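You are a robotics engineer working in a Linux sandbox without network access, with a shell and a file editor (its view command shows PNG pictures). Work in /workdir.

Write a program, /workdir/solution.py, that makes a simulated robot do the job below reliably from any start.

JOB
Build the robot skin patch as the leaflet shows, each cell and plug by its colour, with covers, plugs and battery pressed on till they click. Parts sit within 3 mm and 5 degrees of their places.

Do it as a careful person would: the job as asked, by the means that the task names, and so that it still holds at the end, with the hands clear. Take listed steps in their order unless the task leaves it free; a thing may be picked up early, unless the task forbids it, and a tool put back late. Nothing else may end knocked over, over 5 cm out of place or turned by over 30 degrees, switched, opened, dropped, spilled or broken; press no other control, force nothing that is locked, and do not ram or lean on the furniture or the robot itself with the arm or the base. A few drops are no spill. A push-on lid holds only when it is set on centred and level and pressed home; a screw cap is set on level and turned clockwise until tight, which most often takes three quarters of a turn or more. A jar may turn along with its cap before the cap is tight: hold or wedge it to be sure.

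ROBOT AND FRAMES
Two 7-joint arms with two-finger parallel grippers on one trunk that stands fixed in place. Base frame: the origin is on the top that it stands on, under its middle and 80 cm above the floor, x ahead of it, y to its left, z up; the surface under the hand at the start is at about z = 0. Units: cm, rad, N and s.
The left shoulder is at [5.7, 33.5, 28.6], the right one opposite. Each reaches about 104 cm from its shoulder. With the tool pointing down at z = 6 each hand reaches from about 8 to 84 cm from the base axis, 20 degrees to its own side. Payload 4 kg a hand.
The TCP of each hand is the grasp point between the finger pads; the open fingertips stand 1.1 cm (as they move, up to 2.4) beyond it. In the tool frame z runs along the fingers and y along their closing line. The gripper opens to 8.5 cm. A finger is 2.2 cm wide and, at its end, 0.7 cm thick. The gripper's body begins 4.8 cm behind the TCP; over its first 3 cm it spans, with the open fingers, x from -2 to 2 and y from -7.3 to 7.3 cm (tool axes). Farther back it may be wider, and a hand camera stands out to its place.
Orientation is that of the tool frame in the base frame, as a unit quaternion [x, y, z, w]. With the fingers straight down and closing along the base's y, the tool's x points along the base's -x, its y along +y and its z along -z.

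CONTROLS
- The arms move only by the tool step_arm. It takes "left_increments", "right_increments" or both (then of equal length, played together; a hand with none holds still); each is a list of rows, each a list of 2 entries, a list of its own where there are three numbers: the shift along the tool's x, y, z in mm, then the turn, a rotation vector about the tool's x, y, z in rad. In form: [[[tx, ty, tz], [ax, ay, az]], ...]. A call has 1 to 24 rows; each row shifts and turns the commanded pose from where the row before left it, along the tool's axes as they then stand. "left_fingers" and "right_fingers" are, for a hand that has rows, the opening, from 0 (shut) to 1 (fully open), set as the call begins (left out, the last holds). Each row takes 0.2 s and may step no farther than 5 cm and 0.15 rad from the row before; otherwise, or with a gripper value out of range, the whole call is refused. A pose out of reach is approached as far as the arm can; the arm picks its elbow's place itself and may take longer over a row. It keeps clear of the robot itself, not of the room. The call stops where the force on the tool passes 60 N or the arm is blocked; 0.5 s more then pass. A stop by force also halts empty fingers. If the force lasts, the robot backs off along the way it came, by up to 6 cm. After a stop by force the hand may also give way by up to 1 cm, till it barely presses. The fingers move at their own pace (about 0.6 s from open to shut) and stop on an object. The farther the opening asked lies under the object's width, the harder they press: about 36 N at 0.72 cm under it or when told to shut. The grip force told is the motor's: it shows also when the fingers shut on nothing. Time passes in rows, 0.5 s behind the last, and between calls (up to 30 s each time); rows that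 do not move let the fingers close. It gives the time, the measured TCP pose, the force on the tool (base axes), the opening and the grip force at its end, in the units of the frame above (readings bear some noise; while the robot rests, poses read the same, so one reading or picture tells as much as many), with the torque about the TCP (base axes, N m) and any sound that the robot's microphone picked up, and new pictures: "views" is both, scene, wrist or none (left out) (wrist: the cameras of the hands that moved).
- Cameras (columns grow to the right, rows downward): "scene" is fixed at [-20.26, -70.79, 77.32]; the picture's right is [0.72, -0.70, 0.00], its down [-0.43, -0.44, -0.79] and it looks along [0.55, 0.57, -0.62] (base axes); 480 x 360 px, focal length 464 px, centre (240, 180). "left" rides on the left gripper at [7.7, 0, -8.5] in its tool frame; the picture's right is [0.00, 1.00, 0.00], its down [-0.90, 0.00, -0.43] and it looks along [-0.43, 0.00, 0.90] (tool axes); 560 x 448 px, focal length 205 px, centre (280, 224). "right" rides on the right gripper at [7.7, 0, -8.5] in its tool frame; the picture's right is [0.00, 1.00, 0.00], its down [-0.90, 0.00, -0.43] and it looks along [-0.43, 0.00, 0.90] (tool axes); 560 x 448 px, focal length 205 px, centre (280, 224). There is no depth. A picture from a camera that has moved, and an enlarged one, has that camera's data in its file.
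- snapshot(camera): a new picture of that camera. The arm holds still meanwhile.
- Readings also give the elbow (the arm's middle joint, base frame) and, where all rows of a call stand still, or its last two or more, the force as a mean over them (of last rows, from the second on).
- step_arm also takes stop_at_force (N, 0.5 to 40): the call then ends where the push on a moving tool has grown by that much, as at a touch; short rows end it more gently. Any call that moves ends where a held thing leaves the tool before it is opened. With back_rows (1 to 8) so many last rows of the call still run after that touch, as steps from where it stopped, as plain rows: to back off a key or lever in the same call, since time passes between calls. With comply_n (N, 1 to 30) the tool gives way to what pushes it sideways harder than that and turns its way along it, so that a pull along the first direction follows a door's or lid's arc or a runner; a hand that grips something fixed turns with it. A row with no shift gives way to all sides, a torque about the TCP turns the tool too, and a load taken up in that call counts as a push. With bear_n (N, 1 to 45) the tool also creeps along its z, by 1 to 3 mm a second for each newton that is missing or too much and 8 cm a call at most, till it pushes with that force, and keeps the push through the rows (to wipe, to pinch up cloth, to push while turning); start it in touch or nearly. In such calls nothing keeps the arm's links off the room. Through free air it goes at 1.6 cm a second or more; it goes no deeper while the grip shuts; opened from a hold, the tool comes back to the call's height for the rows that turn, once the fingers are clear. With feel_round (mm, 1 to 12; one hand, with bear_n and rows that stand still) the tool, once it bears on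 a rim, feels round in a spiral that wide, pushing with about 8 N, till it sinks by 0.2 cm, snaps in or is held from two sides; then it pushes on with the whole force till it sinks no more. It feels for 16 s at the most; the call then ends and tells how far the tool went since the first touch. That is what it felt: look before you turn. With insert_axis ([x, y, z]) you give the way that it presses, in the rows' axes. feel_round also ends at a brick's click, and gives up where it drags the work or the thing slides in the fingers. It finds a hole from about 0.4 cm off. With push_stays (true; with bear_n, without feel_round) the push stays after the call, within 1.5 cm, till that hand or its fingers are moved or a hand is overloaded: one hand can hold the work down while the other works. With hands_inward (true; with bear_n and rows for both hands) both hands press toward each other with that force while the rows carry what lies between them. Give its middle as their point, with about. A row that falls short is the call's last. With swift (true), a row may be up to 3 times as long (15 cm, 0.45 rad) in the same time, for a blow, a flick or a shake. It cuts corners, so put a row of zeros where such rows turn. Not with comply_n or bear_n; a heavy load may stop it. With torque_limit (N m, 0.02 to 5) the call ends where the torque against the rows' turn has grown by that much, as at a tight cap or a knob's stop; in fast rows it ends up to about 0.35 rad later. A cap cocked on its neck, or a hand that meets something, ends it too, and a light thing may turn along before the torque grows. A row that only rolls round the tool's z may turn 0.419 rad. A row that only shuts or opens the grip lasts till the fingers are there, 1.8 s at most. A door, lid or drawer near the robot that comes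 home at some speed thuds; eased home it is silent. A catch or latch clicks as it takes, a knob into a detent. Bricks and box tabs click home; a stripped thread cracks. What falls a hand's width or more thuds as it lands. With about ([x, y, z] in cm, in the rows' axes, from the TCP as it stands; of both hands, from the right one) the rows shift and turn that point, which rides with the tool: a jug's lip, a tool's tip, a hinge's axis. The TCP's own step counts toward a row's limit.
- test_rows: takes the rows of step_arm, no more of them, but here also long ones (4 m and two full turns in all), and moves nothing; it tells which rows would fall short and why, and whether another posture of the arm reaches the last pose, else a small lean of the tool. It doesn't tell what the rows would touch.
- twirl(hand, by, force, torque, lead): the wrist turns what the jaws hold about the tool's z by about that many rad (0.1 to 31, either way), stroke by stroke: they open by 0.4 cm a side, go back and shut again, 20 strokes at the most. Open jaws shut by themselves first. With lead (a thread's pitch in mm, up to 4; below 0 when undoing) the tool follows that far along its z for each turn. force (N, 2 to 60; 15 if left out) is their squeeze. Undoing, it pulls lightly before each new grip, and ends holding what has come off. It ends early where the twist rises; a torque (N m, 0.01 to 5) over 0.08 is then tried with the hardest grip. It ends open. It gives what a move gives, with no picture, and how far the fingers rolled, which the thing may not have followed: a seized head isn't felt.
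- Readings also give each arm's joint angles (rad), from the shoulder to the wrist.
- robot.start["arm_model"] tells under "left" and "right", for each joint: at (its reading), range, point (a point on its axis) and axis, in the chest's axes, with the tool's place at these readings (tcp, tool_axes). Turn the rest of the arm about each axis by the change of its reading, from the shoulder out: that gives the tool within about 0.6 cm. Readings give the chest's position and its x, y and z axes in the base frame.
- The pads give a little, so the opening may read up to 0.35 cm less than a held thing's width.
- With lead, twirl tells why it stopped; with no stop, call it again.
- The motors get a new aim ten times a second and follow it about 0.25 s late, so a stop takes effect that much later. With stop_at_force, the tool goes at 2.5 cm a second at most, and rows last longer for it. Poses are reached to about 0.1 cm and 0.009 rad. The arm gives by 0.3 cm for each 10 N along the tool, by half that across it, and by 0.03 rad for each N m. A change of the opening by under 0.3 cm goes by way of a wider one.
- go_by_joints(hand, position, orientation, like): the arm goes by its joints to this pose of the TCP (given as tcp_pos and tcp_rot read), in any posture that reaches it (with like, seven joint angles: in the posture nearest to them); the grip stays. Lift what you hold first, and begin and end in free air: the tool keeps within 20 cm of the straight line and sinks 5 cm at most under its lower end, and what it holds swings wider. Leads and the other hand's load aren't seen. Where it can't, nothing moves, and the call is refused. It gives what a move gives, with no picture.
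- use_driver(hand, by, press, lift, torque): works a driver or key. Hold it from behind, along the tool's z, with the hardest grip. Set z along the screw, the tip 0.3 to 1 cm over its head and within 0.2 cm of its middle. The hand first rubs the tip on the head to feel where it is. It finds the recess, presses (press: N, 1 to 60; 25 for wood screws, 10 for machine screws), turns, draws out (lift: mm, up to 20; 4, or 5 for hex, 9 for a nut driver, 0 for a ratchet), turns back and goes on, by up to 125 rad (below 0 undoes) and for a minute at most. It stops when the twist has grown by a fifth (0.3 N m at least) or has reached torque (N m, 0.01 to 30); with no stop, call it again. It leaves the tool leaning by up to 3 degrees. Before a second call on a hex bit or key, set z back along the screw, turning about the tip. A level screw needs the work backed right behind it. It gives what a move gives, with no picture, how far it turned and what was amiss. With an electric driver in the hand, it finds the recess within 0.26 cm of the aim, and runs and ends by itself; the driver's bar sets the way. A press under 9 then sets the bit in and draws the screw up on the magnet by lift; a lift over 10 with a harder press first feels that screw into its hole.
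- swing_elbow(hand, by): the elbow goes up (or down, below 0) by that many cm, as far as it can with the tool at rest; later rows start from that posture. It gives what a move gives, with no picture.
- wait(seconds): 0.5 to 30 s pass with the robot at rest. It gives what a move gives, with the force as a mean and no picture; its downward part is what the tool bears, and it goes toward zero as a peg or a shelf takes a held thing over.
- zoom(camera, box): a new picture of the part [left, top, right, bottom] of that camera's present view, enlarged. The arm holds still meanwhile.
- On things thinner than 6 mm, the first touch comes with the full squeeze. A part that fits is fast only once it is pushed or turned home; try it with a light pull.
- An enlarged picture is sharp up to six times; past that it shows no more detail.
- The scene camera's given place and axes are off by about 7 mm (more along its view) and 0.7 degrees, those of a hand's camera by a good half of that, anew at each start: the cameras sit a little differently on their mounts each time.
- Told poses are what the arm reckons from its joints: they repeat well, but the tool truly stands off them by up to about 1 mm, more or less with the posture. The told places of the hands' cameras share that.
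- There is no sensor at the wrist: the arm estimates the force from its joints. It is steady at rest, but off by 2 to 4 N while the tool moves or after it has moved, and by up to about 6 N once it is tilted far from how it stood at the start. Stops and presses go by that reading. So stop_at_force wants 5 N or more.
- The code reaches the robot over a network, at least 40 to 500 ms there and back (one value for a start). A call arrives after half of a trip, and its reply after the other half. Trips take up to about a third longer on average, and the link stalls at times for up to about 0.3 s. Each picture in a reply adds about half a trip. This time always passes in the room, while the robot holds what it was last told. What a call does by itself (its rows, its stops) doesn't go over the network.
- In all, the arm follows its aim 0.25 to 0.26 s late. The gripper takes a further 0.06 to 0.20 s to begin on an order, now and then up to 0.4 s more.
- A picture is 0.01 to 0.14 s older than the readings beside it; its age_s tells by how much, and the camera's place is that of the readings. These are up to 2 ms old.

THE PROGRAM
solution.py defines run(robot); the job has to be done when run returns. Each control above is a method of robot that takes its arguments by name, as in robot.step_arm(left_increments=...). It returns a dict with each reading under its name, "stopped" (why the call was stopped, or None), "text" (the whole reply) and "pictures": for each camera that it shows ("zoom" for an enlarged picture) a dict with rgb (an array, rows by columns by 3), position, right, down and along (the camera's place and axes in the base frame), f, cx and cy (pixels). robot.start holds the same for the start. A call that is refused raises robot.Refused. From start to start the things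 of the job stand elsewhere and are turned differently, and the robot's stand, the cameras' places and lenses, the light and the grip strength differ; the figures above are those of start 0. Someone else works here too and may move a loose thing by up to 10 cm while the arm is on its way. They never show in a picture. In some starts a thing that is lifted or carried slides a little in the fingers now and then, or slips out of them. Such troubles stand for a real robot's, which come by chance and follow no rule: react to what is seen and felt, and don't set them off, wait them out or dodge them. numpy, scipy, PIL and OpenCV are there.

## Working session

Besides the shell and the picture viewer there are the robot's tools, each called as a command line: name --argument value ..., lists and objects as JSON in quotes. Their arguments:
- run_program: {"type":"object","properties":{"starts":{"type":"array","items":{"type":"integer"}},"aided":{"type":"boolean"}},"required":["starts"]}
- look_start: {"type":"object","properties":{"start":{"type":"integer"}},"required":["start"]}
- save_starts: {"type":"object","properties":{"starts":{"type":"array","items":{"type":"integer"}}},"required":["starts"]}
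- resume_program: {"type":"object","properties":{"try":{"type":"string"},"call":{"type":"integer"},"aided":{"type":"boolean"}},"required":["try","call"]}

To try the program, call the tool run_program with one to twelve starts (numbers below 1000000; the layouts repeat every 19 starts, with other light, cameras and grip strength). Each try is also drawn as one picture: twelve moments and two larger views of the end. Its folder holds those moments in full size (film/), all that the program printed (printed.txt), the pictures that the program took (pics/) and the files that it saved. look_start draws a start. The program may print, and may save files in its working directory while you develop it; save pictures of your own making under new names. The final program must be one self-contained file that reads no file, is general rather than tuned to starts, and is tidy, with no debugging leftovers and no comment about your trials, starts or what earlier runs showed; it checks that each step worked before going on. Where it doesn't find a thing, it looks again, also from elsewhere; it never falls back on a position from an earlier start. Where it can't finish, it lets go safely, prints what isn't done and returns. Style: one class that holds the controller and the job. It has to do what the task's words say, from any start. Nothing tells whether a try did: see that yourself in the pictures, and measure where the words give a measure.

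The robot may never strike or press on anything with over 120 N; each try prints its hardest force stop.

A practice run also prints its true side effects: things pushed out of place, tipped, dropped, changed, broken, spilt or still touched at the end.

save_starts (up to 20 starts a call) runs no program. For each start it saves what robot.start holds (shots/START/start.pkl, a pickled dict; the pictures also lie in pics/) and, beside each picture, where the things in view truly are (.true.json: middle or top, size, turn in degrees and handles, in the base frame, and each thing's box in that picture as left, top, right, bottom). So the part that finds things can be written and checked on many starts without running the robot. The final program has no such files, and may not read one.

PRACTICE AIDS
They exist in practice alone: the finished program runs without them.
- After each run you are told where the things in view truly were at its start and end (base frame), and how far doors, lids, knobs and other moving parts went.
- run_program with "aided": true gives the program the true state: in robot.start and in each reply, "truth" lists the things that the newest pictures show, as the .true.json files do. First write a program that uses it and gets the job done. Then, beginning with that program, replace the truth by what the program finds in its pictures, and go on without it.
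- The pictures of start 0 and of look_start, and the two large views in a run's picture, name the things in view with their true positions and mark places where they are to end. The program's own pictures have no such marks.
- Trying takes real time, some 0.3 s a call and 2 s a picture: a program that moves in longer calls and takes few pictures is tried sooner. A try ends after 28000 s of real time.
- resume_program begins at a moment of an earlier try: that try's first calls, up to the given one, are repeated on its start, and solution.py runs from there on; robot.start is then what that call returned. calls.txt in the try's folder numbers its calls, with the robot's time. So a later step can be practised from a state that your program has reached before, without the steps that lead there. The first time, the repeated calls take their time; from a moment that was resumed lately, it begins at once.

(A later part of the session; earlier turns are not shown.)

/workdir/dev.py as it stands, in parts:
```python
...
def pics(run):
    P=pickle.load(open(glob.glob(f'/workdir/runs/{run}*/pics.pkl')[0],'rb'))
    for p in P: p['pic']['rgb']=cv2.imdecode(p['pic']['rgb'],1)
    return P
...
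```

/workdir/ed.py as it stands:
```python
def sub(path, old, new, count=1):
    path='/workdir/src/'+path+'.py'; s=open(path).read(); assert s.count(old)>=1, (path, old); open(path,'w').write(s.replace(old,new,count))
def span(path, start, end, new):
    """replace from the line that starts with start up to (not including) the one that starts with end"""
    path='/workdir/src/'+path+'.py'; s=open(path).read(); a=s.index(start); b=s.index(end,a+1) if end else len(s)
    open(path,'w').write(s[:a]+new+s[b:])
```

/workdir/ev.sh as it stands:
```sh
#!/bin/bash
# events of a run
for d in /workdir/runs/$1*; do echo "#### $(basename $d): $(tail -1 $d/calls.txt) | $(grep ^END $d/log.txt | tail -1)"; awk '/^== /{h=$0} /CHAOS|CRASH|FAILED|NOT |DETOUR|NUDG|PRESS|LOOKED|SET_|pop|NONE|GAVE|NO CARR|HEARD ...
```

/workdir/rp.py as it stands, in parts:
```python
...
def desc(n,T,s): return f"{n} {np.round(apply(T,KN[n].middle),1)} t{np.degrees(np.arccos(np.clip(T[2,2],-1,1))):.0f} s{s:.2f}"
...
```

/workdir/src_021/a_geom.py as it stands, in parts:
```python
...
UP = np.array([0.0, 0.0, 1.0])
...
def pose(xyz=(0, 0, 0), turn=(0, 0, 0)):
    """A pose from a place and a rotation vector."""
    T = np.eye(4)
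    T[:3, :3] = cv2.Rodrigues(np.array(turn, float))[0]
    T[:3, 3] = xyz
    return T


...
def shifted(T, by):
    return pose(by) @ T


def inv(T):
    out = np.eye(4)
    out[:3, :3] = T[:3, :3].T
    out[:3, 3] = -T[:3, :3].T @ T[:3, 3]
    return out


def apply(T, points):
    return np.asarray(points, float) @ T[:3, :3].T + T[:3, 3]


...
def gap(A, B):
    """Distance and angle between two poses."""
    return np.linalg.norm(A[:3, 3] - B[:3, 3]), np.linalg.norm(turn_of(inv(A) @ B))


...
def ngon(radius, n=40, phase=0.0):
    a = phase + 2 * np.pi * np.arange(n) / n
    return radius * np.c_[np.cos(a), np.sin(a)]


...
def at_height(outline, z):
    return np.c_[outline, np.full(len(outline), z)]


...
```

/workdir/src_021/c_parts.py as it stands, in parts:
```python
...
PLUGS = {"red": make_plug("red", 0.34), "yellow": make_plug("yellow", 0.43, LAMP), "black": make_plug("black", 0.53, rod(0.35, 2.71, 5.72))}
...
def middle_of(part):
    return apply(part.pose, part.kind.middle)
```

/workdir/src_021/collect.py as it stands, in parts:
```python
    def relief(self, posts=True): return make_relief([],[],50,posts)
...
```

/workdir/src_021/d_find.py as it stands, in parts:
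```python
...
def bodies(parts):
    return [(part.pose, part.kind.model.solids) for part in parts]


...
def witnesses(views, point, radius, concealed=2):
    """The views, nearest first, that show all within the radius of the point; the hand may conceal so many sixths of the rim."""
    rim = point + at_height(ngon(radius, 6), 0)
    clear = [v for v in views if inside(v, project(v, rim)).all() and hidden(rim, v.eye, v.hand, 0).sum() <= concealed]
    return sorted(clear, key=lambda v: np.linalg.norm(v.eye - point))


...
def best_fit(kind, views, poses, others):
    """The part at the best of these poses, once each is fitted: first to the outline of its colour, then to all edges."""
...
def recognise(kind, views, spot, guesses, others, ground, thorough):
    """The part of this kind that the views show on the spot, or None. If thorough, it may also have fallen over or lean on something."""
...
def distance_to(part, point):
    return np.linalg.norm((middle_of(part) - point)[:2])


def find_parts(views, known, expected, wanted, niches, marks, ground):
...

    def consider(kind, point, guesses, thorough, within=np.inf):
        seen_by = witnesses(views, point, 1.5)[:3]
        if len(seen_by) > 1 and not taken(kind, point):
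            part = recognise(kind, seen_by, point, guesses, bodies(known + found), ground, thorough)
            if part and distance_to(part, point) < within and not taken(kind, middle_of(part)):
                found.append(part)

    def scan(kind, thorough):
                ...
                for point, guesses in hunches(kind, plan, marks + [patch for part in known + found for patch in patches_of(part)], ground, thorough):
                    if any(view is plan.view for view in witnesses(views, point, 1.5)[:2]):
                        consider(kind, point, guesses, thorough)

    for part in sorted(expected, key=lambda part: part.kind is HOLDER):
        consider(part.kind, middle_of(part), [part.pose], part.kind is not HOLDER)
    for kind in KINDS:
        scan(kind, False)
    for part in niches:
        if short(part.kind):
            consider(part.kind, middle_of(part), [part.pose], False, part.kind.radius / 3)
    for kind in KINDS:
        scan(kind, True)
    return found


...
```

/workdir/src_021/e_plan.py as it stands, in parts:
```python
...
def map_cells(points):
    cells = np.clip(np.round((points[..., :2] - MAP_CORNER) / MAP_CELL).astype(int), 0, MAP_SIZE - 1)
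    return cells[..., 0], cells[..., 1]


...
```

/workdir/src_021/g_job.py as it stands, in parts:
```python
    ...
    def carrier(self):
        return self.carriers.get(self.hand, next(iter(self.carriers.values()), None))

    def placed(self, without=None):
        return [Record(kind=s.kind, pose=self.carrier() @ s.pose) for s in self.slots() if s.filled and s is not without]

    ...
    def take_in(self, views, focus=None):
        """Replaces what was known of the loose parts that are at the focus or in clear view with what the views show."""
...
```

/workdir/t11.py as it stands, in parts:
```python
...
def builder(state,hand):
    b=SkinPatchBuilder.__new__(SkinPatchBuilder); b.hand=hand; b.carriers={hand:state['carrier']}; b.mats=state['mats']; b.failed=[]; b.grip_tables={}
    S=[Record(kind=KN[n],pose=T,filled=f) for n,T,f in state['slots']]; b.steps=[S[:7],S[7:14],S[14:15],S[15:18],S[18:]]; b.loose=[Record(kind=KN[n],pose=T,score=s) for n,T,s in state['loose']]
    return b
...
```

```bash
cd /workdir && cat src/c_parts.py src/f_ctrl.py; cat rp.py
```

```text
# ---------------------------------------------------------------- the kit (a part's origin is under its middle)

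DECK, WALLS, MAT = 1.42, 2.0, 0.6
SEATS = np.vstack([[0, 0], ngon(5.6, 6)]) + [-4.0, 0]
HUB_POCKET, BATTERY_POCKET = np.array([9.2, 2.79]), np.array([9.2, -6.78])
SOCKETS = {"red": (-3.64, 0.49), "yellow": (-0.21, 0.57), "black": (3.23, 0.7)}
CELL_COLOURS = ("green", "orange", "purple")
PLATE = rectangle(24.3, 18.3)
POCKETS = [hexagon(3.85) + seat for seat in SEATS] + [rectangle(4.9, 11.8) + HUB_POCKET, rectangle(5.3, 3.9) + BATTERY_POCKET]


@lru_cache(maxsize=None)
def rod(radius, low, high, bevel=0.0):
    rings = [(ngon(radius, 24), low), (ngon(radius, 24), high - bevel)]
    return solid(*rings, *([(ngon(radius - bevel, 24), high)] if bevel else []))


def trace(a, b, trim):
    """The two long edges of a copper trace from a to b, without its ends."""
    edges = mark(rectangle(np.linalg.norm(b - a) - 2 * trim, 0.41), 0, 0.2)
    return moved_edges(edges[np.abs(edges[:, 3]) > 0.5], pose([*(a + b) / 2, 0], [0, 0, np.arctan2(*(b - a)[::-1])]))


def side_hold(width, heading, length, low, high):
    """A pair of upright faces for the fingers, this far apart, this long and between these heights."""
    frame = pose([0, 0, (low + high) / 2], [0, 0, heading])
    return Record(width=width, frame=frame, size=(length, high - low), pitches=np.arange(-19, 21) * np.pi / 20)


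def end_hold(length):
    """The two ends of a round part."""
    return Record(width=length, frame=pose([0, 0, length / 2], [np.pi / 2, 0, 0]), size=(0, 0.6), pitches=[0])


def make_kind(name, colour, model, holds, order, clicks=False, entry=0.5):
    """A kind of part, with the ways to hold it, the best first.
    order is the number of turns that leave it the same, and entry how far it sinks from first touch to home."""
    corners, middle = np.vstack([s.corners for s in model.solids]), holds[0].frame[:3, 3]
    return Record(name=name, colour=colour, model=model, corners=corners, holds=holds, order=order, clicks=clicks,
                  entry=entry, middle=middle, radius=np.linalg.norm(corners[:, :2], axis=1).max(), height=corners[:, 2].max(),
                  body=min(model.solids, key=lambda s: np.linalg.norm(s.middle - middle)))


def make_plug(colour, pin, *top):
    solids = [solid((ngon(pin - 0.1, 24), 0), (ngon(pin, 24), 0.1), (ngon(pin, 24), 0.94)), rod(0.86, 0.94, 2.71, 0.1), *top]
    holds = [side_hold(1.7, 0, 0, 1.0, 2.62), end_hold(solids[-1].corners[:, 2].max())]
    return make_kind(colour + " plug", colour, shape(solids), holds, 24, True, 1.0)


CELL_SHAPE = shape([solid((hexagon(2.81), 0), (hexagon(3.01), 0.1), (hexagon(3.01), 1.385), (hexagon(2.81), 1.485)),
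                    rod(0.76, 1.485, 1.83, 0.1)], [mark(ngon(0.145, 8) + dot, 1.485) for dot in ngon(1.153, 6)])
CELL_HOLDS = [side_hold(3.0, np.pi / 2, 1.74, 0.1, 1.39), side_hold(3.4, 0, 0, 0.1, 1.39)]
CELLS = {colour: make_kind(colour + " cell", colour, CELL_SHAPE, CELL_HOLDS, 6) for colour in CELL_COLOURS}
COVER_HOLE = ngon(0.905, 80)  # many points, since the hole's depth alone tells which way up a cover lies
COVER_SHAPE = shape([solid((hexagon(4.19), 0), (hexagon(4.19), 1.72), (hexagon(3.95), 1.845))],
                    [mark(COVER_HOLE, 1.845), underside(COVER_HOLE, 1.59), underside(hexagon(3.89), 0)],
                    shell(hexagon(3.9), hexagon(4.19), 1.72))
COVER = make_kind("cover", "white", COVER_SHAPE, [side_hold(4.16, np.pi / 2, 2.4, 0, 1.72), side_hold(4.75, 0, 0, 0, 1.72)], 6, True, 1.5)
HUB = make_kind("hub", "white", shape([solid((keyed(4.0, 10.88, 0.9), 0), (keyed(4.0, 10.88, 0.9), 1.69))],
                                      [mark(ngon(r, 30) + [0, y], 1.69) for y, mouth in SOCKETS.values() for r in (1.265, mouth)]),
                [side_hold(4.0, np.pi / 2, 9.0, 0, 1.69)], 1)
BATTERY = make_kind("battery", "teal", shape([solid((keyed(4.43, 3.02, 0.9), 0), (keyed(4.43, 3.02, 0.9), 1.86))]),
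                    [side_hold(3.0, 0, 2.6, 0, 1.86), side_hold(4.4, np.pi / 2, 1.2, 0, 1.86)], 1, True)
LAMP = solid(*[(ngon(0.605 * np.cos(a), 24), 2.79 + 0.605 * np.sin(a)) for a in np.linspace(-0.13, 1.4, 6)], dome=1)
PLUGS = {"red": make_plug("red", 0.34), "yellow": make_plug("yellow", 0.43, LAMP), "black": make_plug("black", 0.53, rod(0.35, 2.71, 5.72))}
HOLDER = make_kind("holder", "blue", shape([rod(0.9, 0, 0.84)], [mark(ngon(0.53, 24), 0.84)]), [side_hold(1.8, 0, 0, 0, 0.84)], 24)
KINDS = [HUB, COVER, BATTERY, *CELLS.values(), PLUGS["black"], PLUGS["red"], PLUGS["yellow"], HOLDER]
CARRIER = shape([], [mark(ngon(0.81, 20) + spot, 0) for spot in [*SEATS, HUB_POCKET, BATTERY_POCKET]]
                + [mark(ngon(0.178, 6) + seat + dot, 0) for seat in SEATS for dot in ngon(1.148, 6)]
                + [trace(a, b, 2.15) for k, a in enumerate(SEATS) for b in SEATS[:k] if np.linalg.norm(a - b) < 6]
                + [trace(SEATS[1] + [2.2, 0], np.array([6.4, 0]), 0), trace(HUB_POCKET - [0, 1], HUB_POCKET - [0, 5], 0)])


def leaflet_steps(seat_colours):
    """The leaflet's steps in order, each a list of slots: a kind of part and its pose on the carrier."""
    steps = [[(CELLS[colour], [*seat, 0]) for seat, colour in zip(SEATS, seat_colours)],
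             [(COVER, [*seat, 0]) for seat in SEATS],
             [(HUB, [*HUB_POCKET, 0])],
             [(PLUGS[colour], [*(HUB_POCKET + [0, y]), 0.75]) for colour, (y, _) in SOCKETS.items()],
             [(BATTERY, [*BATTERY_POCKET, 0])]]
    return [[Record(kind=kind, pose=pose(xyz), filled=False, tries=0) for kind, xyz in step] for step in steps]


def rests(kind, level):
    """The turns in which a part may rest upright (level 1), on its side (0) or upside down (-1)."""
    if level == 0:
        return [spin(k * np.pi / 6) @ lean(np.pi / 2) @ spin(side * np.pi / 2) for k in range(12) for side in range(4 if kind.order == 1 else 1)]
    count = {1: 12, 6: 3, 24: 1}[kind.order]
    return [spin(2 * np.pi * k / count / kind.order) @ lean(np.arccos(level)) for k in range(count)]


def level_of(T):
    return round(T[2, 2] / 1.41)


def set_on(kind, turn, spot):
    """The pose of a part so turned that rests on the spot."""
    return shifted(turn, spot - np.r_[apply(turn, kind.middle)[:2], apply(turn, kind.corners)[:, 2].min()])


def middle_of(part):
    return apply(part.pose, part.kind.middle)


# ---------------------------------------------------------------- the robot

WIDE_VIEW = [105, 0, 455, 280]
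STILL = [[0, 0, 0], [0, 0, 0]]
HOVER, GRAZE, TOUCH, TRIES = 5.0, 0.4, 7, 12
HUB_SEEN = 0.38  # a fit to the empty pocket's walls scores less


class SkinPatchBuilder:
    """Drives the two arms, one at a time, and builds the skin patch."""

    def __init__(self, robot):
        self.robot = robot
        self.now = robot.start
        self.hand = None        # the working hand; the other stands aside
        self.aim = None         # its commanded pose
        self.load = None        # the part that it holds, posed in the tool's frame
        self.mounts = {hand: inv(self.tool(hand)) @ camera_pose(robot.start["pictures"][hand]) for hand in SIDES}
        self.whites = {}
        self.carriers = {}      # the carrier's pose as each hand sees it
        self.carrier_lost = False
        self.steps = []
        self.loose = []
        self.mats = []
        self.clicks = 0         # catches heard to take, less those heard to let go
        self.grip_tables = {}
        self.failed = []        # hand and tool pose of each pick that went wrong, or no hand and the part's pose

    # ------------------------------------------------------------ controller

    def call(self, control, **arguments):
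        reply = getattr(self.robot, control)(**arguments)
        for line in reply["text"].splitlines():
            if line.startswith("heard"):
                self.clicks += line.count("snap") - line.count("pop")
        if "left_tcp_pos" in reply:
            self.now = reply
        return reply

    def tool(self, hand=None):
        hand = hand or self.hand
        return pose(self.now[hand + "_tcp_pos"], Rotation.from_quat(self.now[hand + "_tcp_rot"]).as_rotvec())

    def width(self):
        return self.now[self.hand + "_grip_width"]

    def holds(self):
        return self.load is not None and abs(self.width() - self.load.width) < 0.35

    def step(self, rows, **options):
        return self.call("step_arm", **{self.hand + "_increments": rows}, **options)

    def set_fingers(self, width):
        self.step([STILL], **{self.hand + "_fingers": min(width / FULL_OPENING, 1.0)})

    def follow(self, poses, stride=4.0, **options):
        """Moves the tool through the poses and tells whether it got there."""
        path = [self.aim]
        for B in poses:
            A, (distance, angle) = path[-1], gap(path[-1], B)
            count = int(np.ceil(max(distance / stride, angle / 0.145) - 1e-3))
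            path += [between(A, B, (k + 1) / count) for k in range(count)]
        for first in range(0, len(path) - 1, 23):
            leg = path[first:first + 24]
            steps = [inv(A) @ B for A, B in zip(leg, leg[1:])]
            reply = self.step([[(10 * s[:3, 3]).tolist(), turn_of(s).tolist()] for s in steps] + [STILL], **options)
            distance, angle = gap(self.tool(), leg[-1])
            self.aim = between(leg[-1], self.tool(), 1.0 if reply["stopped"] or distance > 0.16 or angle > 0.02 else 0.25)
            if reply["stopped"] or distance > 1.0 or angle > 0.06:
                return False
        return True

    def rearrange(self, T):
        """Goes to T by the joints, into the posture with the elbow up."""
        try:
            self.call("go_by_joints", hand=self.hand, position=T[:3, 3].tolist(), like=posture(self.hand, T).tolist(),
                      orientation=Rotation.from_matrix(T[:3, :3]).as_quat().tolist())
        except self.robot.Refused:
            return False
        self.aim = self.tool()
        return gap(self.aim, T)[0] < 1.0

    def travel(self, goal):
        """Goes up as far as the way asks, across and down to goal. Tells whether it got there, with its load if it has one."""
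        relief = self.relief(posts=False)
        points = np.vstack([*hand_points(round(self.width(), 1))] + ([apply(self.load.pose, self.load.kind.corners)] if self.load else []))
        poses = route(self.hand, self.aim, goal)
        needs = np.array([T[2, 3] + max(4.3 - P[:, 2].min(), 0.8 - headroom(relief, P)[-1]) for T, P in ((T, apply(T, points)) for T in poses)])
        raised = lambda T, z: shifted(T, UP * max(z - T[2, 3], 0))
        poses = [raised(T, (needs - 1.5 * np.clip(np.abs(np.arange(len(needs)) - k) - 1, 0, None)).max()) for k, T in enumerate(poses)]
        poses[1:-1] = [shifted(T, [-overhang(relief, apply(T, points)), 0, 0]) for T in poses[1:-1]]
        arrived = self.follow(poses + [goal])
        if self.load and not self.holds():
            return False
        elbow_out = abs(self.now[self.hand + "_joint angles"][2]) > 0.9
        if not arrived or (elbow_out and not self.load):
            high = max(needs.max() + 6, 14)
            self.follow([raised(self.aim, high)])
            arrived = (self.rearrange(raised(goal, high)) or arrived) and self.follow([goal])
        return arrived and (self.holds() or not self.load)

    def take_turn(self, hand):
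        """Parks the working hand and makes this one work."""
        if hand != self.hand:
            if self.hand:
                self.travel(parked(self.hand))
            self.hand, self.aim = hand, self.tool(hand) if hand else None

    def unfold(self):
        for hand, side in SIDES.items():
            self.hand, self.aim = hand, self.tool(hand)
            self.follow([pose([34, 40 * side, 34], turn_of(self.aim))])
            self.rearrange(parked(hand))

    def picture(self, target=None, span=None):
        """An enlarged picture from the hand's camera: of span cm around the target, or else of all that the hand leaves free."""
        box, mount = WIDE_VIEW, self.mounts[self.hand]
        if target is not None:
            camera = self.robot.start["pictures"][self.hand]
            full = np.array(camera["rgb"].shape[1::-1])
            q = apply(inv(self.tool() @ mount), target)
            size = full * np.clip(span * camera["f"] / q[2] / full[1], 1 / 6, 0.7)
            corner = np.clip([camera["cx"], camera["cy"]] + camera["f"] * q[:2] / q[2] - size / 2, 0, full - size)
            box = [*corner.tolist(), *(corner + size).tolist()]
        picture = self.call("zoom", camera=self.hand, box=box)["pictures"]["zoom"]
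        white = self.whites.setdefault(self.hand, white_of(picture["rgb"]))
        return make_view(picture, self.tool() @ mount, [(self.tool(), hand_solids(round(self.width(), 1)))], white)

    def press(self, force, rows=(STILL,) * 6, **options):
        """Presses straight down, starting in touch or nearly."""
        self.step(list(rows), bear_n=force, insert_axis=(-self.tool()[2, :3]).tolist(), **options)

    def draw_back(self):
        """Draws the tool up. After a press the commanded pose lies too low, so the first row is a long one."""
        T = self.tool()
        self.step([[(rise * way_out(T) @ T[:3, :3]).tolist(), [0, 0, 0]] for rise in (13, 10, 10)] + [STILL])
        self.aim = self.tool()

    def let_go(self, play):
        """Opens the fingers by this much past the load and draws them out."""
        self.set_fingers(self.load.width + play)
        self.load = None
        self.draw_back()
"""replay logged take_ins with the present code: python rp.py RUN[:i,j,..] ... ; prints differences to the logged result"""
from t11 import *
from multiprocessing import Pool
def desc(n,T,s): return f"{n} {np.round(apply(T,KN[n].middle),1)} t{np.degrees(np.arccos(np.clip(T[2,2],-1,1))):.0f} s{s:.2f}"
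def replay(P,i):
    st=P[i]['state']; b=builder({**st,'loose':[x for x in st['old'] if not(x[0]=='black plug' and x[2]<.45 and 'focus' not in st)]},P[i]['hand']); old=list(b.loose)
    views=[vw(p) for p in P[i-st['n']+1:i+1]]; focus=st.get('focus')
    if 'focus' not in st and st['n']==2: focus=on_level(views[0],np.array(views[0].tones.shape[1::-1])/2,1.5)
    b.take_in(views,focus)
    return b,[p for p in b.loose if not any(p is q for q in old)],views
def one(a):
    run,idx=a; P=pics(run); out=[]; tt=[]
    S=[i for i,p in enumerate(P) if 'state' in p]
    for i in (S[::idx] if isinstance(idx,int) else idx):
        t=time.process_time(); b,new,_=replay(P,i); tt.append(time.process_time()-t); st=P[i]['state']
        now=[(p.kind.name,p.pose,p.score) for p in b.loose]
        same=lambda a,c:a[0]==c[0] and np.linalg.norm(apply(a[1],KN[a[0]].middle)-apply(c[1],KN[a[0]].middle))<.6 and level_of(a[1])==level_of(c[1])
        plus=[desc(*a) for a in now if not any(same(a,c) for c in st['loose'])]; minus=[desc(*a) for a in st['loose'] if not any(same(a,c) for c in now) and not(a[0]=='black plug' and a[2]<.45)]
        if ALL: out.append(f"{run} {i} {tt[-1]:.0f}s "+'; '.join(desc(p.kind.name,p.pose,p.score) for p in new))
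        elif plus or minus: out.append(f"{run} {i} n{st['n']} +{plus} -{minus}")
    return '\n'.join(out+[f"{run} n={len(tt)} cpu {sum(tt):.0f} max {max(tt):.0f}"])
ALL='-a' in sys.argv
if __name__=='__main__':
    jobs=[]
    for a in sys.argv[1:]:
        if a=='-a': continue
        r,_,x=a.partition(':'); jobs.append((r,1 if not x else int(x[1:]) if x[0]=='/' else list(map(int,x.split(',')))))
    with Pool(2) as p:
        for o in p.imap(one,jobs): print(o,flush=True)
```

```bash
cd /workdir && export OMP_NUM_THREADS=1 && time python rp.py -a 022_start102:166,188,190; ./ev.sh 022_start102 200 | tail -40
```

```text
022_start102 166 8s 
022_start102 188 11s 
022_start102 190 9s 
022_start102 n=3 cpu 29 max 11
== cover [-1.2, -4.8] c416
  NO CARRIER
  SET_DOWN
  LOOKED AROUND [28.6, 3.3, 1.4]
  LOOKED AROUND [28.0, 1.4, 1.4]
== red plug [9.2, -0.8] c518
  CHAOS red plug at [29.7, 15.8, 6.7] tilt 8 oncarrier [1.3, 14.2]
  TRAVEL FAILED [37.31, -0.37, 11.05] tilt 27.0 yaw -76.8 [0.8, 0.5, 0.2, 2.0, -0.1, 1.0, 0.3]
  CARRY NONE
  LOOKED AROUND [29.7, 15.9, 9.8]
  SET_DOWN
== yellow plug [9.2, 2.6] c563
  CHAOS yellow plug at [37.2, 3.7, 9.0] tilt 0 oncarrier [9.2, 2.6]
  TRAVEL FAILED [37.25, 3.05, 11.05] tilt 27.0 yaw -91.8 [0.9, 0.7, -0.0, 1.5, 0.3, 1.3, 0.5]
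  CARRY NONE
  LOOKED AROUND [37.3, 3.7, 12.0]
  SET_DOWN
SURVEYED ('left', 28, -4)
SURVEYED ('right', 28, -4)
SURVEYED ('right', 22, 7)
SURVEYED ('left', 22, 7)
== yellow plug [9.2, 2.6] c642
  LOOKED AROUND [37.6, 3.6, 3.0]
SURVEYED ('left', 28, -4)
SURVEYED ('right', 28, -4)
SURVEYED ('right', 22, 7)
SURVEYED ('left', 22, 7)
SURVEYED ('left', 35, 3)
SURVEYED ('right', 35, 3)
== yellow plug [9.2, 2.6] c719
SURVEYED ('right', 28, -4)
SURVEYED ('left', 28, -4)
SURVEYED ('left', 22, 7)
  CHAOS seat misjudged
== black plug [9.2, 6.0] c786
  CHAOS black plug at [28.2, 15.4, 6.1] tilt 0 oncarrier [-0.2, 14.0]
  TRAVEL FAILED [37.36, 6.48, 11.02] tilt 18.0 yaw -91.8 [0.7, 0.5, -0.2, 2.1, 0.3, 0.9, 0.2]
  CARRY NONE
  LOOKED AROUND [28.2, 15.4, 9.1]
  SET_DOWN
real	0m32.073s
user	0m30.169s
sys	0m0.418s
```

```bash
cd /workdir && export OMP_NUM_THREADS=1 && cat > t35.py <<'E'
from rp import *
P=pics('022_start102')
for i,p in enumerate(P):
    if 'state' in p and 160<i<270:
        st=p['state']; y=[desc(*a) for a in st['loose'] if 'yellow' in a[0]]
        print(i,st['n'],y)
E
python t35.py; cat t11.py | head -40
```

```text
163 2 ['yellow plug [21.3 25.5  2.4] t0 s0.59']
166 2 []
171 5 []
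176 5 []
181 5 []
186 5 ['yellow plug [37.6  3.6  3. ] t89 s0.36']
188 2 []
190 2 []
195 5 []
200 5 []
205 5 []
210 5 []
215 5 []
220 5 []
225 5 []
230 5 []
235 5 ['yellow plug [37.6  3.7  2.9] t90 s0.35']
237 2 ['yellow plug [37.6  4.2  4.9] t17 s0.48']
246 2 []
249 2 []
251 2 []
259 2 []
import sys,time
from dev import *
exec(srcs('f_ctrl','g_job'))
def builder(state,hand):
    b=SkinPatchBuilder.__new__(SkinPatchBuilder); b.hand=hand; b.carriers={hand:state['carrier']}; b.mats=state['mats']; b.failed=[]; b.grip_tables={}
    S=[Record(kind=KN[n],pose=T,filled=f) for n,T,f in state['slots']]; b.steps=[S[:7],S[7:14],S[14:15],S[15:18],S[18:]]; b.loose=[Record(kind=KN[n],pose=T,score=s) for n,T,s in state['loose']]
    return b
if __name__=='__main__':
    P=pickle.load(open('runs/014_start9/pics.pkl','rb')); S=[p['state'] for p in P if 'state' in p]
    b=builder(S[5],'left'); rng=np.random.default_rng(int(sys.argv[1]))
    for name in sys.argv[2:]:
        k=KN[name]; slot=[s for s in b.slots() if s.kind is k][-1]; goal=b.carrier()@slot.pose
        for level in (1,0,-1):
            spot=free_spots(k,b.relief(),rng.uniform([18,-45],[40,45]))[0]; R=rests(k,level)
            part=Record(kind=k,pose=set_on(k,spin(rng.uniform(0,7))@R[rng.integers(len(R))],spot),score=.5); out=[]
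            for i in range(5):
                t=time.time(); m=b.next_move(part,goal)
                if not m: out.append(f'NONE({time.time()-t:.0f}s)'); break
                out.append(f"{m.hand[0]} c{m.cost:.1f} w{m.width} tilts {np.degrees(np.arccos(-m.pick[2,2])):.0f}/{np.degrees(np.arccos(-m.place[2,2])):.0f} >{level_of(m.goal)} ({time.time()-t:.0f}s)")
                if m.goal is goal: break
                part.pose=m.goal
            print(name,level,spot[:2],' | '.join(out),flush=True)
```

```bash
cd /workdir && export OMP_NUM_THREADS=1 && cat > t36.py <<'E'
from rp import *
P=pics('022_start102')
for i in (166,188,190,237):
    st=P[i]['state']; b=builder({**st,'loose':st['old']},P[i]['hand']); views=[vw(p) for p in P[i-st['n']+1:i+1]]
    slot=b.steps[3][1]; k=slot.kind; G=b.carrier()@slot.pose
    bare=b.relief(posts=False, loose=False); ground = lambda points: np.minimum(bare.heights[map_cells(points)], 3.3)
    others=bodies(b.placed())
    for name,gs in (('raised',[shifted(G,.7*UP)]),('lean',[G@pose([0,0,.7],t) for t in at_height(ngon(.3,6),0)])):
        t=time.process_time()
        p=best_fit(k,views,gs,others); print(i,name,desc(k.name,p.pose,p.score),p.real,round(p.evidence,1),np.round((inv(G)@p.pose)[:3,3],2),round(time.process_time()-t,1))
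E
python t36.py
```

```text
166 raised yellow plug [37.6  3.6  3.8] t14 s0.27 False 1.6 [ 0.7  -0.28 -0.08] 0.1
166 lean yellow plug [37.6  4.3  4.8] t15 s0.41 True 32.8 [0.03 0.21 0.87] 0.3
188 raised yellow plug [37.7  3.6  4.2] t3 s0.23 False -8.9 [ 0.46 -0.05  0.21] 0.1
188 lean yellow plug [37.6  4.2  4.8] t17 s0.45 True 45.6 [-0.    0.06  0.93] 0.4
190 raised yellow plug [37.6  4.2  4.9] t14 s0.41 True 33.6 [0.01 0.2  0.94] 0.1
190 lean yellow plug [37.6  4.2  4.9] t15 s0.40 True 33.1 [0.01 0.2  0.93] 0.3
237 raised yellow plug [37.3  4.1  3.6] t18 s0.18 False -9.0 [-0.39  0.7  -0.34] 0.1
237 lean yellow plug [37.6  4.2  4.9] t17 s0.50 True 49.5 [0.   0.09 0.97] 0.4
```

```bash
cd /workdir && export OMP_NUM_THREADS=1 && python - <<'E'
from ed import *
sub('d_find','''            consider(part.kind, middle_of(part), [part.pose], False, part.kind.radius / 3)
''','''            consider(part.kind, middle_of(part), [part.pose], False, part.kind.radius / 3)
        if short(part.kind) and part.kind in PLUGS.values():
            pin_in_mouth = [part.pose @ pose(0.8 * UP, turn) for turn in at_height(ngon(0.3, 6), 0)]
            consider(part.kind, middle_of(part) + 0.8 * UP, pin_in_mouth, False, part.kind.radius)
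''')
E
python rp.py -a 022_start102:166,188,190,186,235
cat > t37.py <<'E'
from rp import *
import glob,os
def one(run):
    P=pics(run); out=[]
    for i,p in enumerate(P):
        if 'state' in p and p['state']['slots'][14][2] and not any(s[2] for s in p['state']['slots'][15:]):
            st=p['state']; b=builder({**st,'loose':[x for x in st['old'] if 'plug' not in x[0]]},P[i]['hand'])
            views=[vw(q) for q in P[i-3:i-1]]; t=time.process_time(); old=list(b.loose)
            hub=b.carrier()@b.steps[2][0].pose
            seen=len(witnesses(views,hub[:3,3],1.5))
            b.take_in(views,hub[:3,3])
            return f"{run} {i} seen{seen} {time.process_time()-t:.0f}s "+'; '.join(desc(q.kind.name,q.pose,q.score) for q in b.loose if not any(q is o for o in old))
runs=sorted(os.path.basename(r) for r in glob.glob('runs/02[01]_*'))
with Pool(2) as p:
    for o in p.imap(one,runs): print(o,flush=True)
E
time python t37.py
```

```text
022_start102 166 8s yellow plug [37.6  4.3  4.8] t15 s0.41
022_start102 188 10s yellow plug [37.6  4.2  4.8] t17 s0.46
022_start102 190 9s yellow plug [37.6  4.2  4.9] t15 s0.41
022_start102 186 12s black plug [23.7 19.4  2.4] t1 s0.45; holder [24.1 38.7  1. ] t0 s0.34; holder [24.  31.5  1. ] t0 s0.50; holder [24.  24.6  1. ] t0 s0.37; yellow plug [37.6  3.6  3. ] t89 s0.36
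022_start102 235 12s black plug [23.7 19.5  2.4] t0 s0.44; holder [23.9 38.4  1. ] t0 s0.36; holder [24.  31.5  1. ] t0 s0.46; holder [24.  24.5  1. ] t0 s0.36; yellow plug [37.6  3.7  2.9] t90 s0.35
022_start102 n=5 cpu 51 max 12
020_start79 121 seen2 38s 
020_start80 131 seen2 32s 
020_start81 135 seen2 28s 
020_start82 128 seen2 39s red plug [29.3 -7.   4. ] t12 s0.38
020_start83 121 seen2 24s red plug [37.5  0.9  4.1] t8 s0.35; black plug [24.8 -1.8  5.2] t29 s0.59
020_start84 121 seen2 36s red plug [30.3 -9.1  3.9] t32 s0.36
020_start85 122 seen2 9s black plug [ 16.8 -10.7   3.1] t5 s0.34; red plug [16.2 -1.5  4.1] t29 s0.35
020_start86 130 seen2 36s 
020_start87 127 seen2 35s 
020_start88 125 seen2 30s red plug [30.5 -8.4  4. ] t4 s0.39
020_start89 128 seen2 38s 
020_start90 124 seen2 35s red plug [ 27.8 -17.9   3.9] t14 s0.40
021_start100 135 seen2 38s 
021_start101 126 seen2 36s red plug [29.2 -7.1  3.9] t11 s0.37
021_start105 128 seen2 40s 
021_start91 129 seen2 40s 
021_start92 126 seen2 40s 
021_start93 122 seen2 34s red plug [27.5 -6.2  4. ] t8 s0.34
021_start94 128 seen2 36s 
021_start95 128 seen2 40s 
021_start96 126 seen2 12s black plug [22.7 -2.4  2.8] t7 s0.35
021_start97 126 seen2 35s red plug [ 26.  -13.1   4. ] t9 s0.35
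021_start98 146 seen2 41s holder [ 16.1 -19.2   2.4] t0 s0.29; holder [ 18.4 -19.5   2.4] t0 s0.27; holder [ 15.8 -22.5   2.4] t0 s0.27
021_start99 121 seen2 36s red plug [ 30.8 -16.3   3.9] t5 s0.38
real	7m48.080s
user	13m43.863s
sys	0m1.340s
```

```bash
cd /workdir && export OMP_NUM_THREADS=1 && cat > t38.py <<'E'
from rp import *
import glob,os
def one(run):
    P=pics(run); out=[]
    for i,p in enumerate(P):
        if 'state' in p and p['state']['slots'][14][2] and not any(s[2] for s in p['state']['slots'][15:]):
            st=p['state']; b=builder({**st,'loose':[x for x in st['old'] if 'plug' not in x[0]]},P[i]['hand'])
            views=[vw(q) for q in P[i-3:i-1]]
            bare=b.relief(posts=False, loose=False); ground = lambda points: np.minimum(bare.heights[map_cells(points)], 3.3)
            others=bodies(b.placed()+b.loose)
            for k in PLUGS.values():
              for slot in b.steps[3]:
                G=b.carrier()@slot.pose; m=apply(G,k.middle); sb=witnesses(views,m,1.5)
                if len(sb)<2: continue
                for name,gs,w in (('old',[G],k.radius/3),('new',[G@pose(.8*UP,t) for t in at_height(ngon(.3,6),0)],k.radius)):
                    q=recognise(k,sb,m,gs,others,ground,False)
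                    if q and distance_to(q,m)<w: out.append(f"{name} {k.name} in {slot.kind.colour} {np.round((inv(G)@q.pose)[:3,3],2)} t{np.degrees(np.arccos(q.pose[2,2])):.0f} s{q.score:.2f} e{q.evidence:.0f}")
            return f"{run} "+'; '.join(out)
runs=sorted(os.path.basename(r) for r in glob.glob('runs/02[01]_*'))
with Pool(2) as p:
    for o in p.imap(one,runs): print(o,flush=True)
E
time python t38.py
```

```text
020_start79 
020_start80 
020_start81 
020_start82 new red plug in red [-0.55  0.17  0.08] t12 s0.38 e1
020_start83 new red plug in red [0.46 0.23 0.17] t8 s0.35 e1
020_start84 new red plug in red [-0.82 -0.42  0.29] t32 s0.36 e-0
020_start85 new red plug in red [ 0.37 -0.13  0.41] t29 s0.35 e11
020_start86 
020_start87 
020_start88 new red plug in red [-0.33  0.41  0.04] t4 s0.39 e7
020_start89 
020_start90 new red plug in red [-0.51  0.32 -0.02] t14 s0.40 e3
021_start100 
021_start101 new red plug in red [-0.45  0.31 -0.06] t11 s0.37 e-1
021_start105 
021_start91 
021_start92 
021_start93 new red plug in red [-0.52  0.41  0.06] t8 s0.34 e1
021_start94 
021_start95 
021_start96 
021_start97 new red plug in red [-0.53  0.43  0.01] t9 s0.35 e2
021_start98 
021_start99 new red plug in red [-0.23  0.55 -0.09] t5 s0.38 e5
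real	2m35.135s
user	4m29.902s
sys	0m1.596s
```

```bash
cd /workdir && export OMP_NUM_THREADS=1 && cp src_021/d_find.py src/d_find.py && python - <<'E'
from ed import *
sub('d_find','''    def consider(kind, point, guesses, thorough, within=np.inf):
''','''    def consider(kind, point, guesses, thorough, acceptable=lambda part: True):
''')
sub('d_find','''            if part and distance_to(part, point) < within and not taken(kind, middle_of(part)):
                found.append(part)
''','''            if part and acceptable(part) and not taken(kind, middle_of(part)):
                found.append(part)

    def look_into(niche):
        kind, spot, perch = niche.kind, middle_of(niche), shifted(niche.pose, 0.85 * UP)
        if short(kind):
            consider(kind, spot, [niche.pose], False, lambda part: distance_to(part, spot) < kind.radius / 3)
        if short(kind) and kind in PLUGS.values():
            pin_in_mouth = [perch @ pose(0 * UP, turn) for turn in at_height(ngon(0.3, 6), 0)]
            consider(kind, spot + UP, pin_in_mouth, False, lambda part: gap(part.pose, perch)[0] < 0.35)
''')
sub('d_find','''    for part in niches:
        if short(part.kind):
            consider(part.kind, middle_of(part), [part.pose], False, part.kind.radius / 3)
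''','''    for niche in niches:
        look_into(niche)
''')
E
grep -n "def pose" -A8 src/a_geom.py; grep -n "def gap" -A5 src/a_geom.py; python rp.py -a 022_start102:166,188,190; sed -n 1,70p src/z_dev.py
```

```text
16:def pose(xyz=(0, 0, 0), turn=(0, 0, 0)):
17-    """A pose from a place and a rotation vector."""
18-    T = np.eye(4)
19-    T[:3, :3] = cv2.Rodrigues(np.array(turn, float))[0]
20-    T[:3, 3] = xyz
21-    return T
22-
23-
24-def spin(angle):
51:def gap(A, B):
52-    """Distance and angle between two poses."""
53-    return np.linalg.norm(A[:3, 3] - B[:3, 3]), np.linalg.norm(turn_of(inv(A) @ B))
54-
55-
56-def between(A, B, share):
022_start102 166 8s yellow plug [37.6  4.3  4.8] t15 s0.41
022_start102 188 10s yellow plug [37.6  4.2  4.8] t17 s0.45
022_start102 190 8s yellow plug [37.6  4.2  4.9] t15 s0.39
022_start102 n=3 cpu 26 max 10


# ======== development logging
import pickle, time, traceback
_f=open('log.txt','w'); _B=SkinPatchBuilder; _ctx=['']; _pics=[]; _T0=time.time()
def _r(x,n=2): return np.round(np.asarray(x,float),n).tolist()
def _p(T): return f"{_r(T[:3,3])} tilt {np.degrees(np.arccos(np.clip(abs(T[2,2]),0,1))):.1f} yaw {np.degrees(np.arctan2(T[1,0],T[0,0])):.1f}"
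def _say(*a): print(*a,file=_f); _f.flush()
_n=[0]
def _wrap(name,fn):
    o=getattr(_B,name)
    def w(s,*a,**k): return fn(o,s,*a,**k)
    setattr(_B,name,w)
def _call(o,s,control,**a):
    if time.time()-_T0>4500: raise RuntimeError('dev time cap')
    r=o(s,control,**a); _n[0]+=1
    heard=[l for l in r['text'].splitlines() if l.startswith('heard')]
    if control=='zoom':
        _pics.append(dict(n=_n[0],ctx=_ctx[-1],hand=s.hand,pic=r['pictures']['zoom'],width=s.width(),tool=s.tool(),mount=s.mounts[s.hand],white=s.whites.get(s.hand)))
        _say(f"    c{_n[0]} zoom #{len(_pics)-1} {'R' if 'left_tcp_pos' in r else ''} {'HEARD '+str(heard) if heard else ''}"); return r
    h=s.hand
    ex={k.replace('stop_at_force','sf').replace(h+'_',''):round(v,2) for k,v in a.items() if k in('bear_n','stop_at_force','feel_round',h+'_fingers')}
    why=(r['stopped'] or '').replace('the force on the tool changed by as much as was asked','touch').split(';')[0][:110]
    _say(f"    c{_n[0]} {h[0]} t{r['t']} {'J' if control!='step_arm' else len(a[h+'_increments'])} {r[h+'_tcp_pos']} F{r[h+'_contact_force']} w{r[h+'_grip_width']} {ex or ''} {('stop ' if 'touch' in why else 'STOP ')+why if why else ''} {heard or ''}")
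    return r
_wrap('call',_call)
def _gen(name,show,pre=None):
    def fn(o,s,*a,**k):
        _ctx.append(name)
        if pre: _say(pre(s,*a))
        r=o(s,*a,**k); _ctx.pop()
        t=show(s,r,*a)
        if t: _say(t)
        return r
    _wrap(name,fn)
_fit=fit
def fit(views,model,T,*a,**k):
    r=_fit(views,model,T,*a,**k)
    if _ctx[-1] in('pick','measure_grip','measure_slot','looks_seated','find_carrier'):
        fs=_pics[-1].setdefault('fits',[])
        if len(fs)<3 or _ctx[-1]!='measure_grip' or r[1]>max(f[1] for f in fs):
            _say(f"  fit {_ctx[-1]} s{r[1]:.2f} d{_r(r[0][:3,3]-T[:3,3])} r{_r(np.degrees(turn_of(r[0]@inv(T))),1)}")
        fs.append((r[0],r[1],next((k.name for k in KINDS if k.model is model),'assembly')))
    return r
_gen('fill',lambda s,r,slot:f"END {slot.kind.name} {slot.filled} try {slot.tries} cpu {time.process_time():.0f} real {time.time()-_T0:.0f}",lambda s,slot:f"== {slot.kind.name} {_r(slot.pose[:2,3],1)} c{_n[0]}")
def _take(o,s,views,focus=None):
    old=list(s.loose); _ctx.append('take_in'); o(s,views,focus); _ctx.pop()
    new=[p for p in s.loose if not any(p is q for q in old)]
    _pics[-1]['found']=[(p.kind.name,p.pose,p.score) for p in new]
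    _pics[-1]['state']=dict(n=len(views),focus=focus,carrier=s.carrier(),mats=s.mats,slots=[(q.kind.name,q.pose,q.filled) for q in s.slots()],loose=[(p.kind.name,p.pose,p.score) for p in s.loose],old=[(p.kind.name,p.pose,p.score) for p in old])
    _say('  seen '+'; '.join(f"{p.kind.name} {_r(middle_of(p),1)} t{np.degrees(np.arccos(p.pose[2,2])):.0f} s{p.score:.2f}" for p in new))
_wrap('take_in',_take)
_gen('find_carrier',lambda s,r,h:f"CARRIER {h} {r} {_p(s.carriers[h]) if r else ''} mount {_r(s.mounts[h][:3,3])}")
_gen('next_move',lambda s,r,part,goal:('  plan ' if r and r.goal is goal else '  DETOUR ')+(f"{r.hand} {r.cost:.1f} w{r.width} pick {_p(r.pick)} place {_p(r.place)} level {level_of(part.pose)}>{level_of(r.goal)}" if r else 'NONE'))
_gen('pick',lambda s,r,*a:None if r else '  PICK FAILED')
_gen('measure_grip',lambda s,r,*a:None); _gen('measure_slot',lambda s,r,*a:'  NO CARRIER' if r is None else None)
_gen('looks_seated',lambda s,r,*a:None if r else '  NOT SEATED')
_gen('seat',lambda s,r,home:f"  seat {'ok' if r else 'FAILED'} togo {_r(s.tool()[:3,3]-home[:3,3])} clicks {s.clicks}")
_gen('travel',lambda s,r,g:None if r else f'  TRAVEL FAILED {_p(g)} {_r(s.now[s.hand+"_joint angles"],1)}')
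_gen('carry',lambda s,r,*a:'  CARRY NONE' if r is None else None)
_gen('press_home',lambda s,r,*a:f'  PRESS_HOME {r}'); _gen('set_down',lambda s,r,*a:'  SET_DOWN'); _gen('give_up',lambda s,r,slot:f'  GAVE UP {slot.kind.name}')
_gen('adopt',lambda s,r,*a:'  ADOPT PRESS' if r else None); _gen('nudge',lambda s,r,*a:'  NUDGED'); _gen('look_around',lambda s,r,p:f'  LOOKED AROUND {_r(p,1)}'); _gen('survey',lambda s,r,*a:f'SURVEYED {a}')
_run=run
def run(robot):
    try: _run(robot)
    except Exception as e: print('CRASH',repr(e)[:150]); _say('CRASH',traceback.format_exc())
    for p in _pics: p['pic']={**p['pic'],'rgb':cv2.imencode('.png',p['pic']['rgb'])[1]}
    pickle.dump(_pics,open('pics.pkl','wb'))
```

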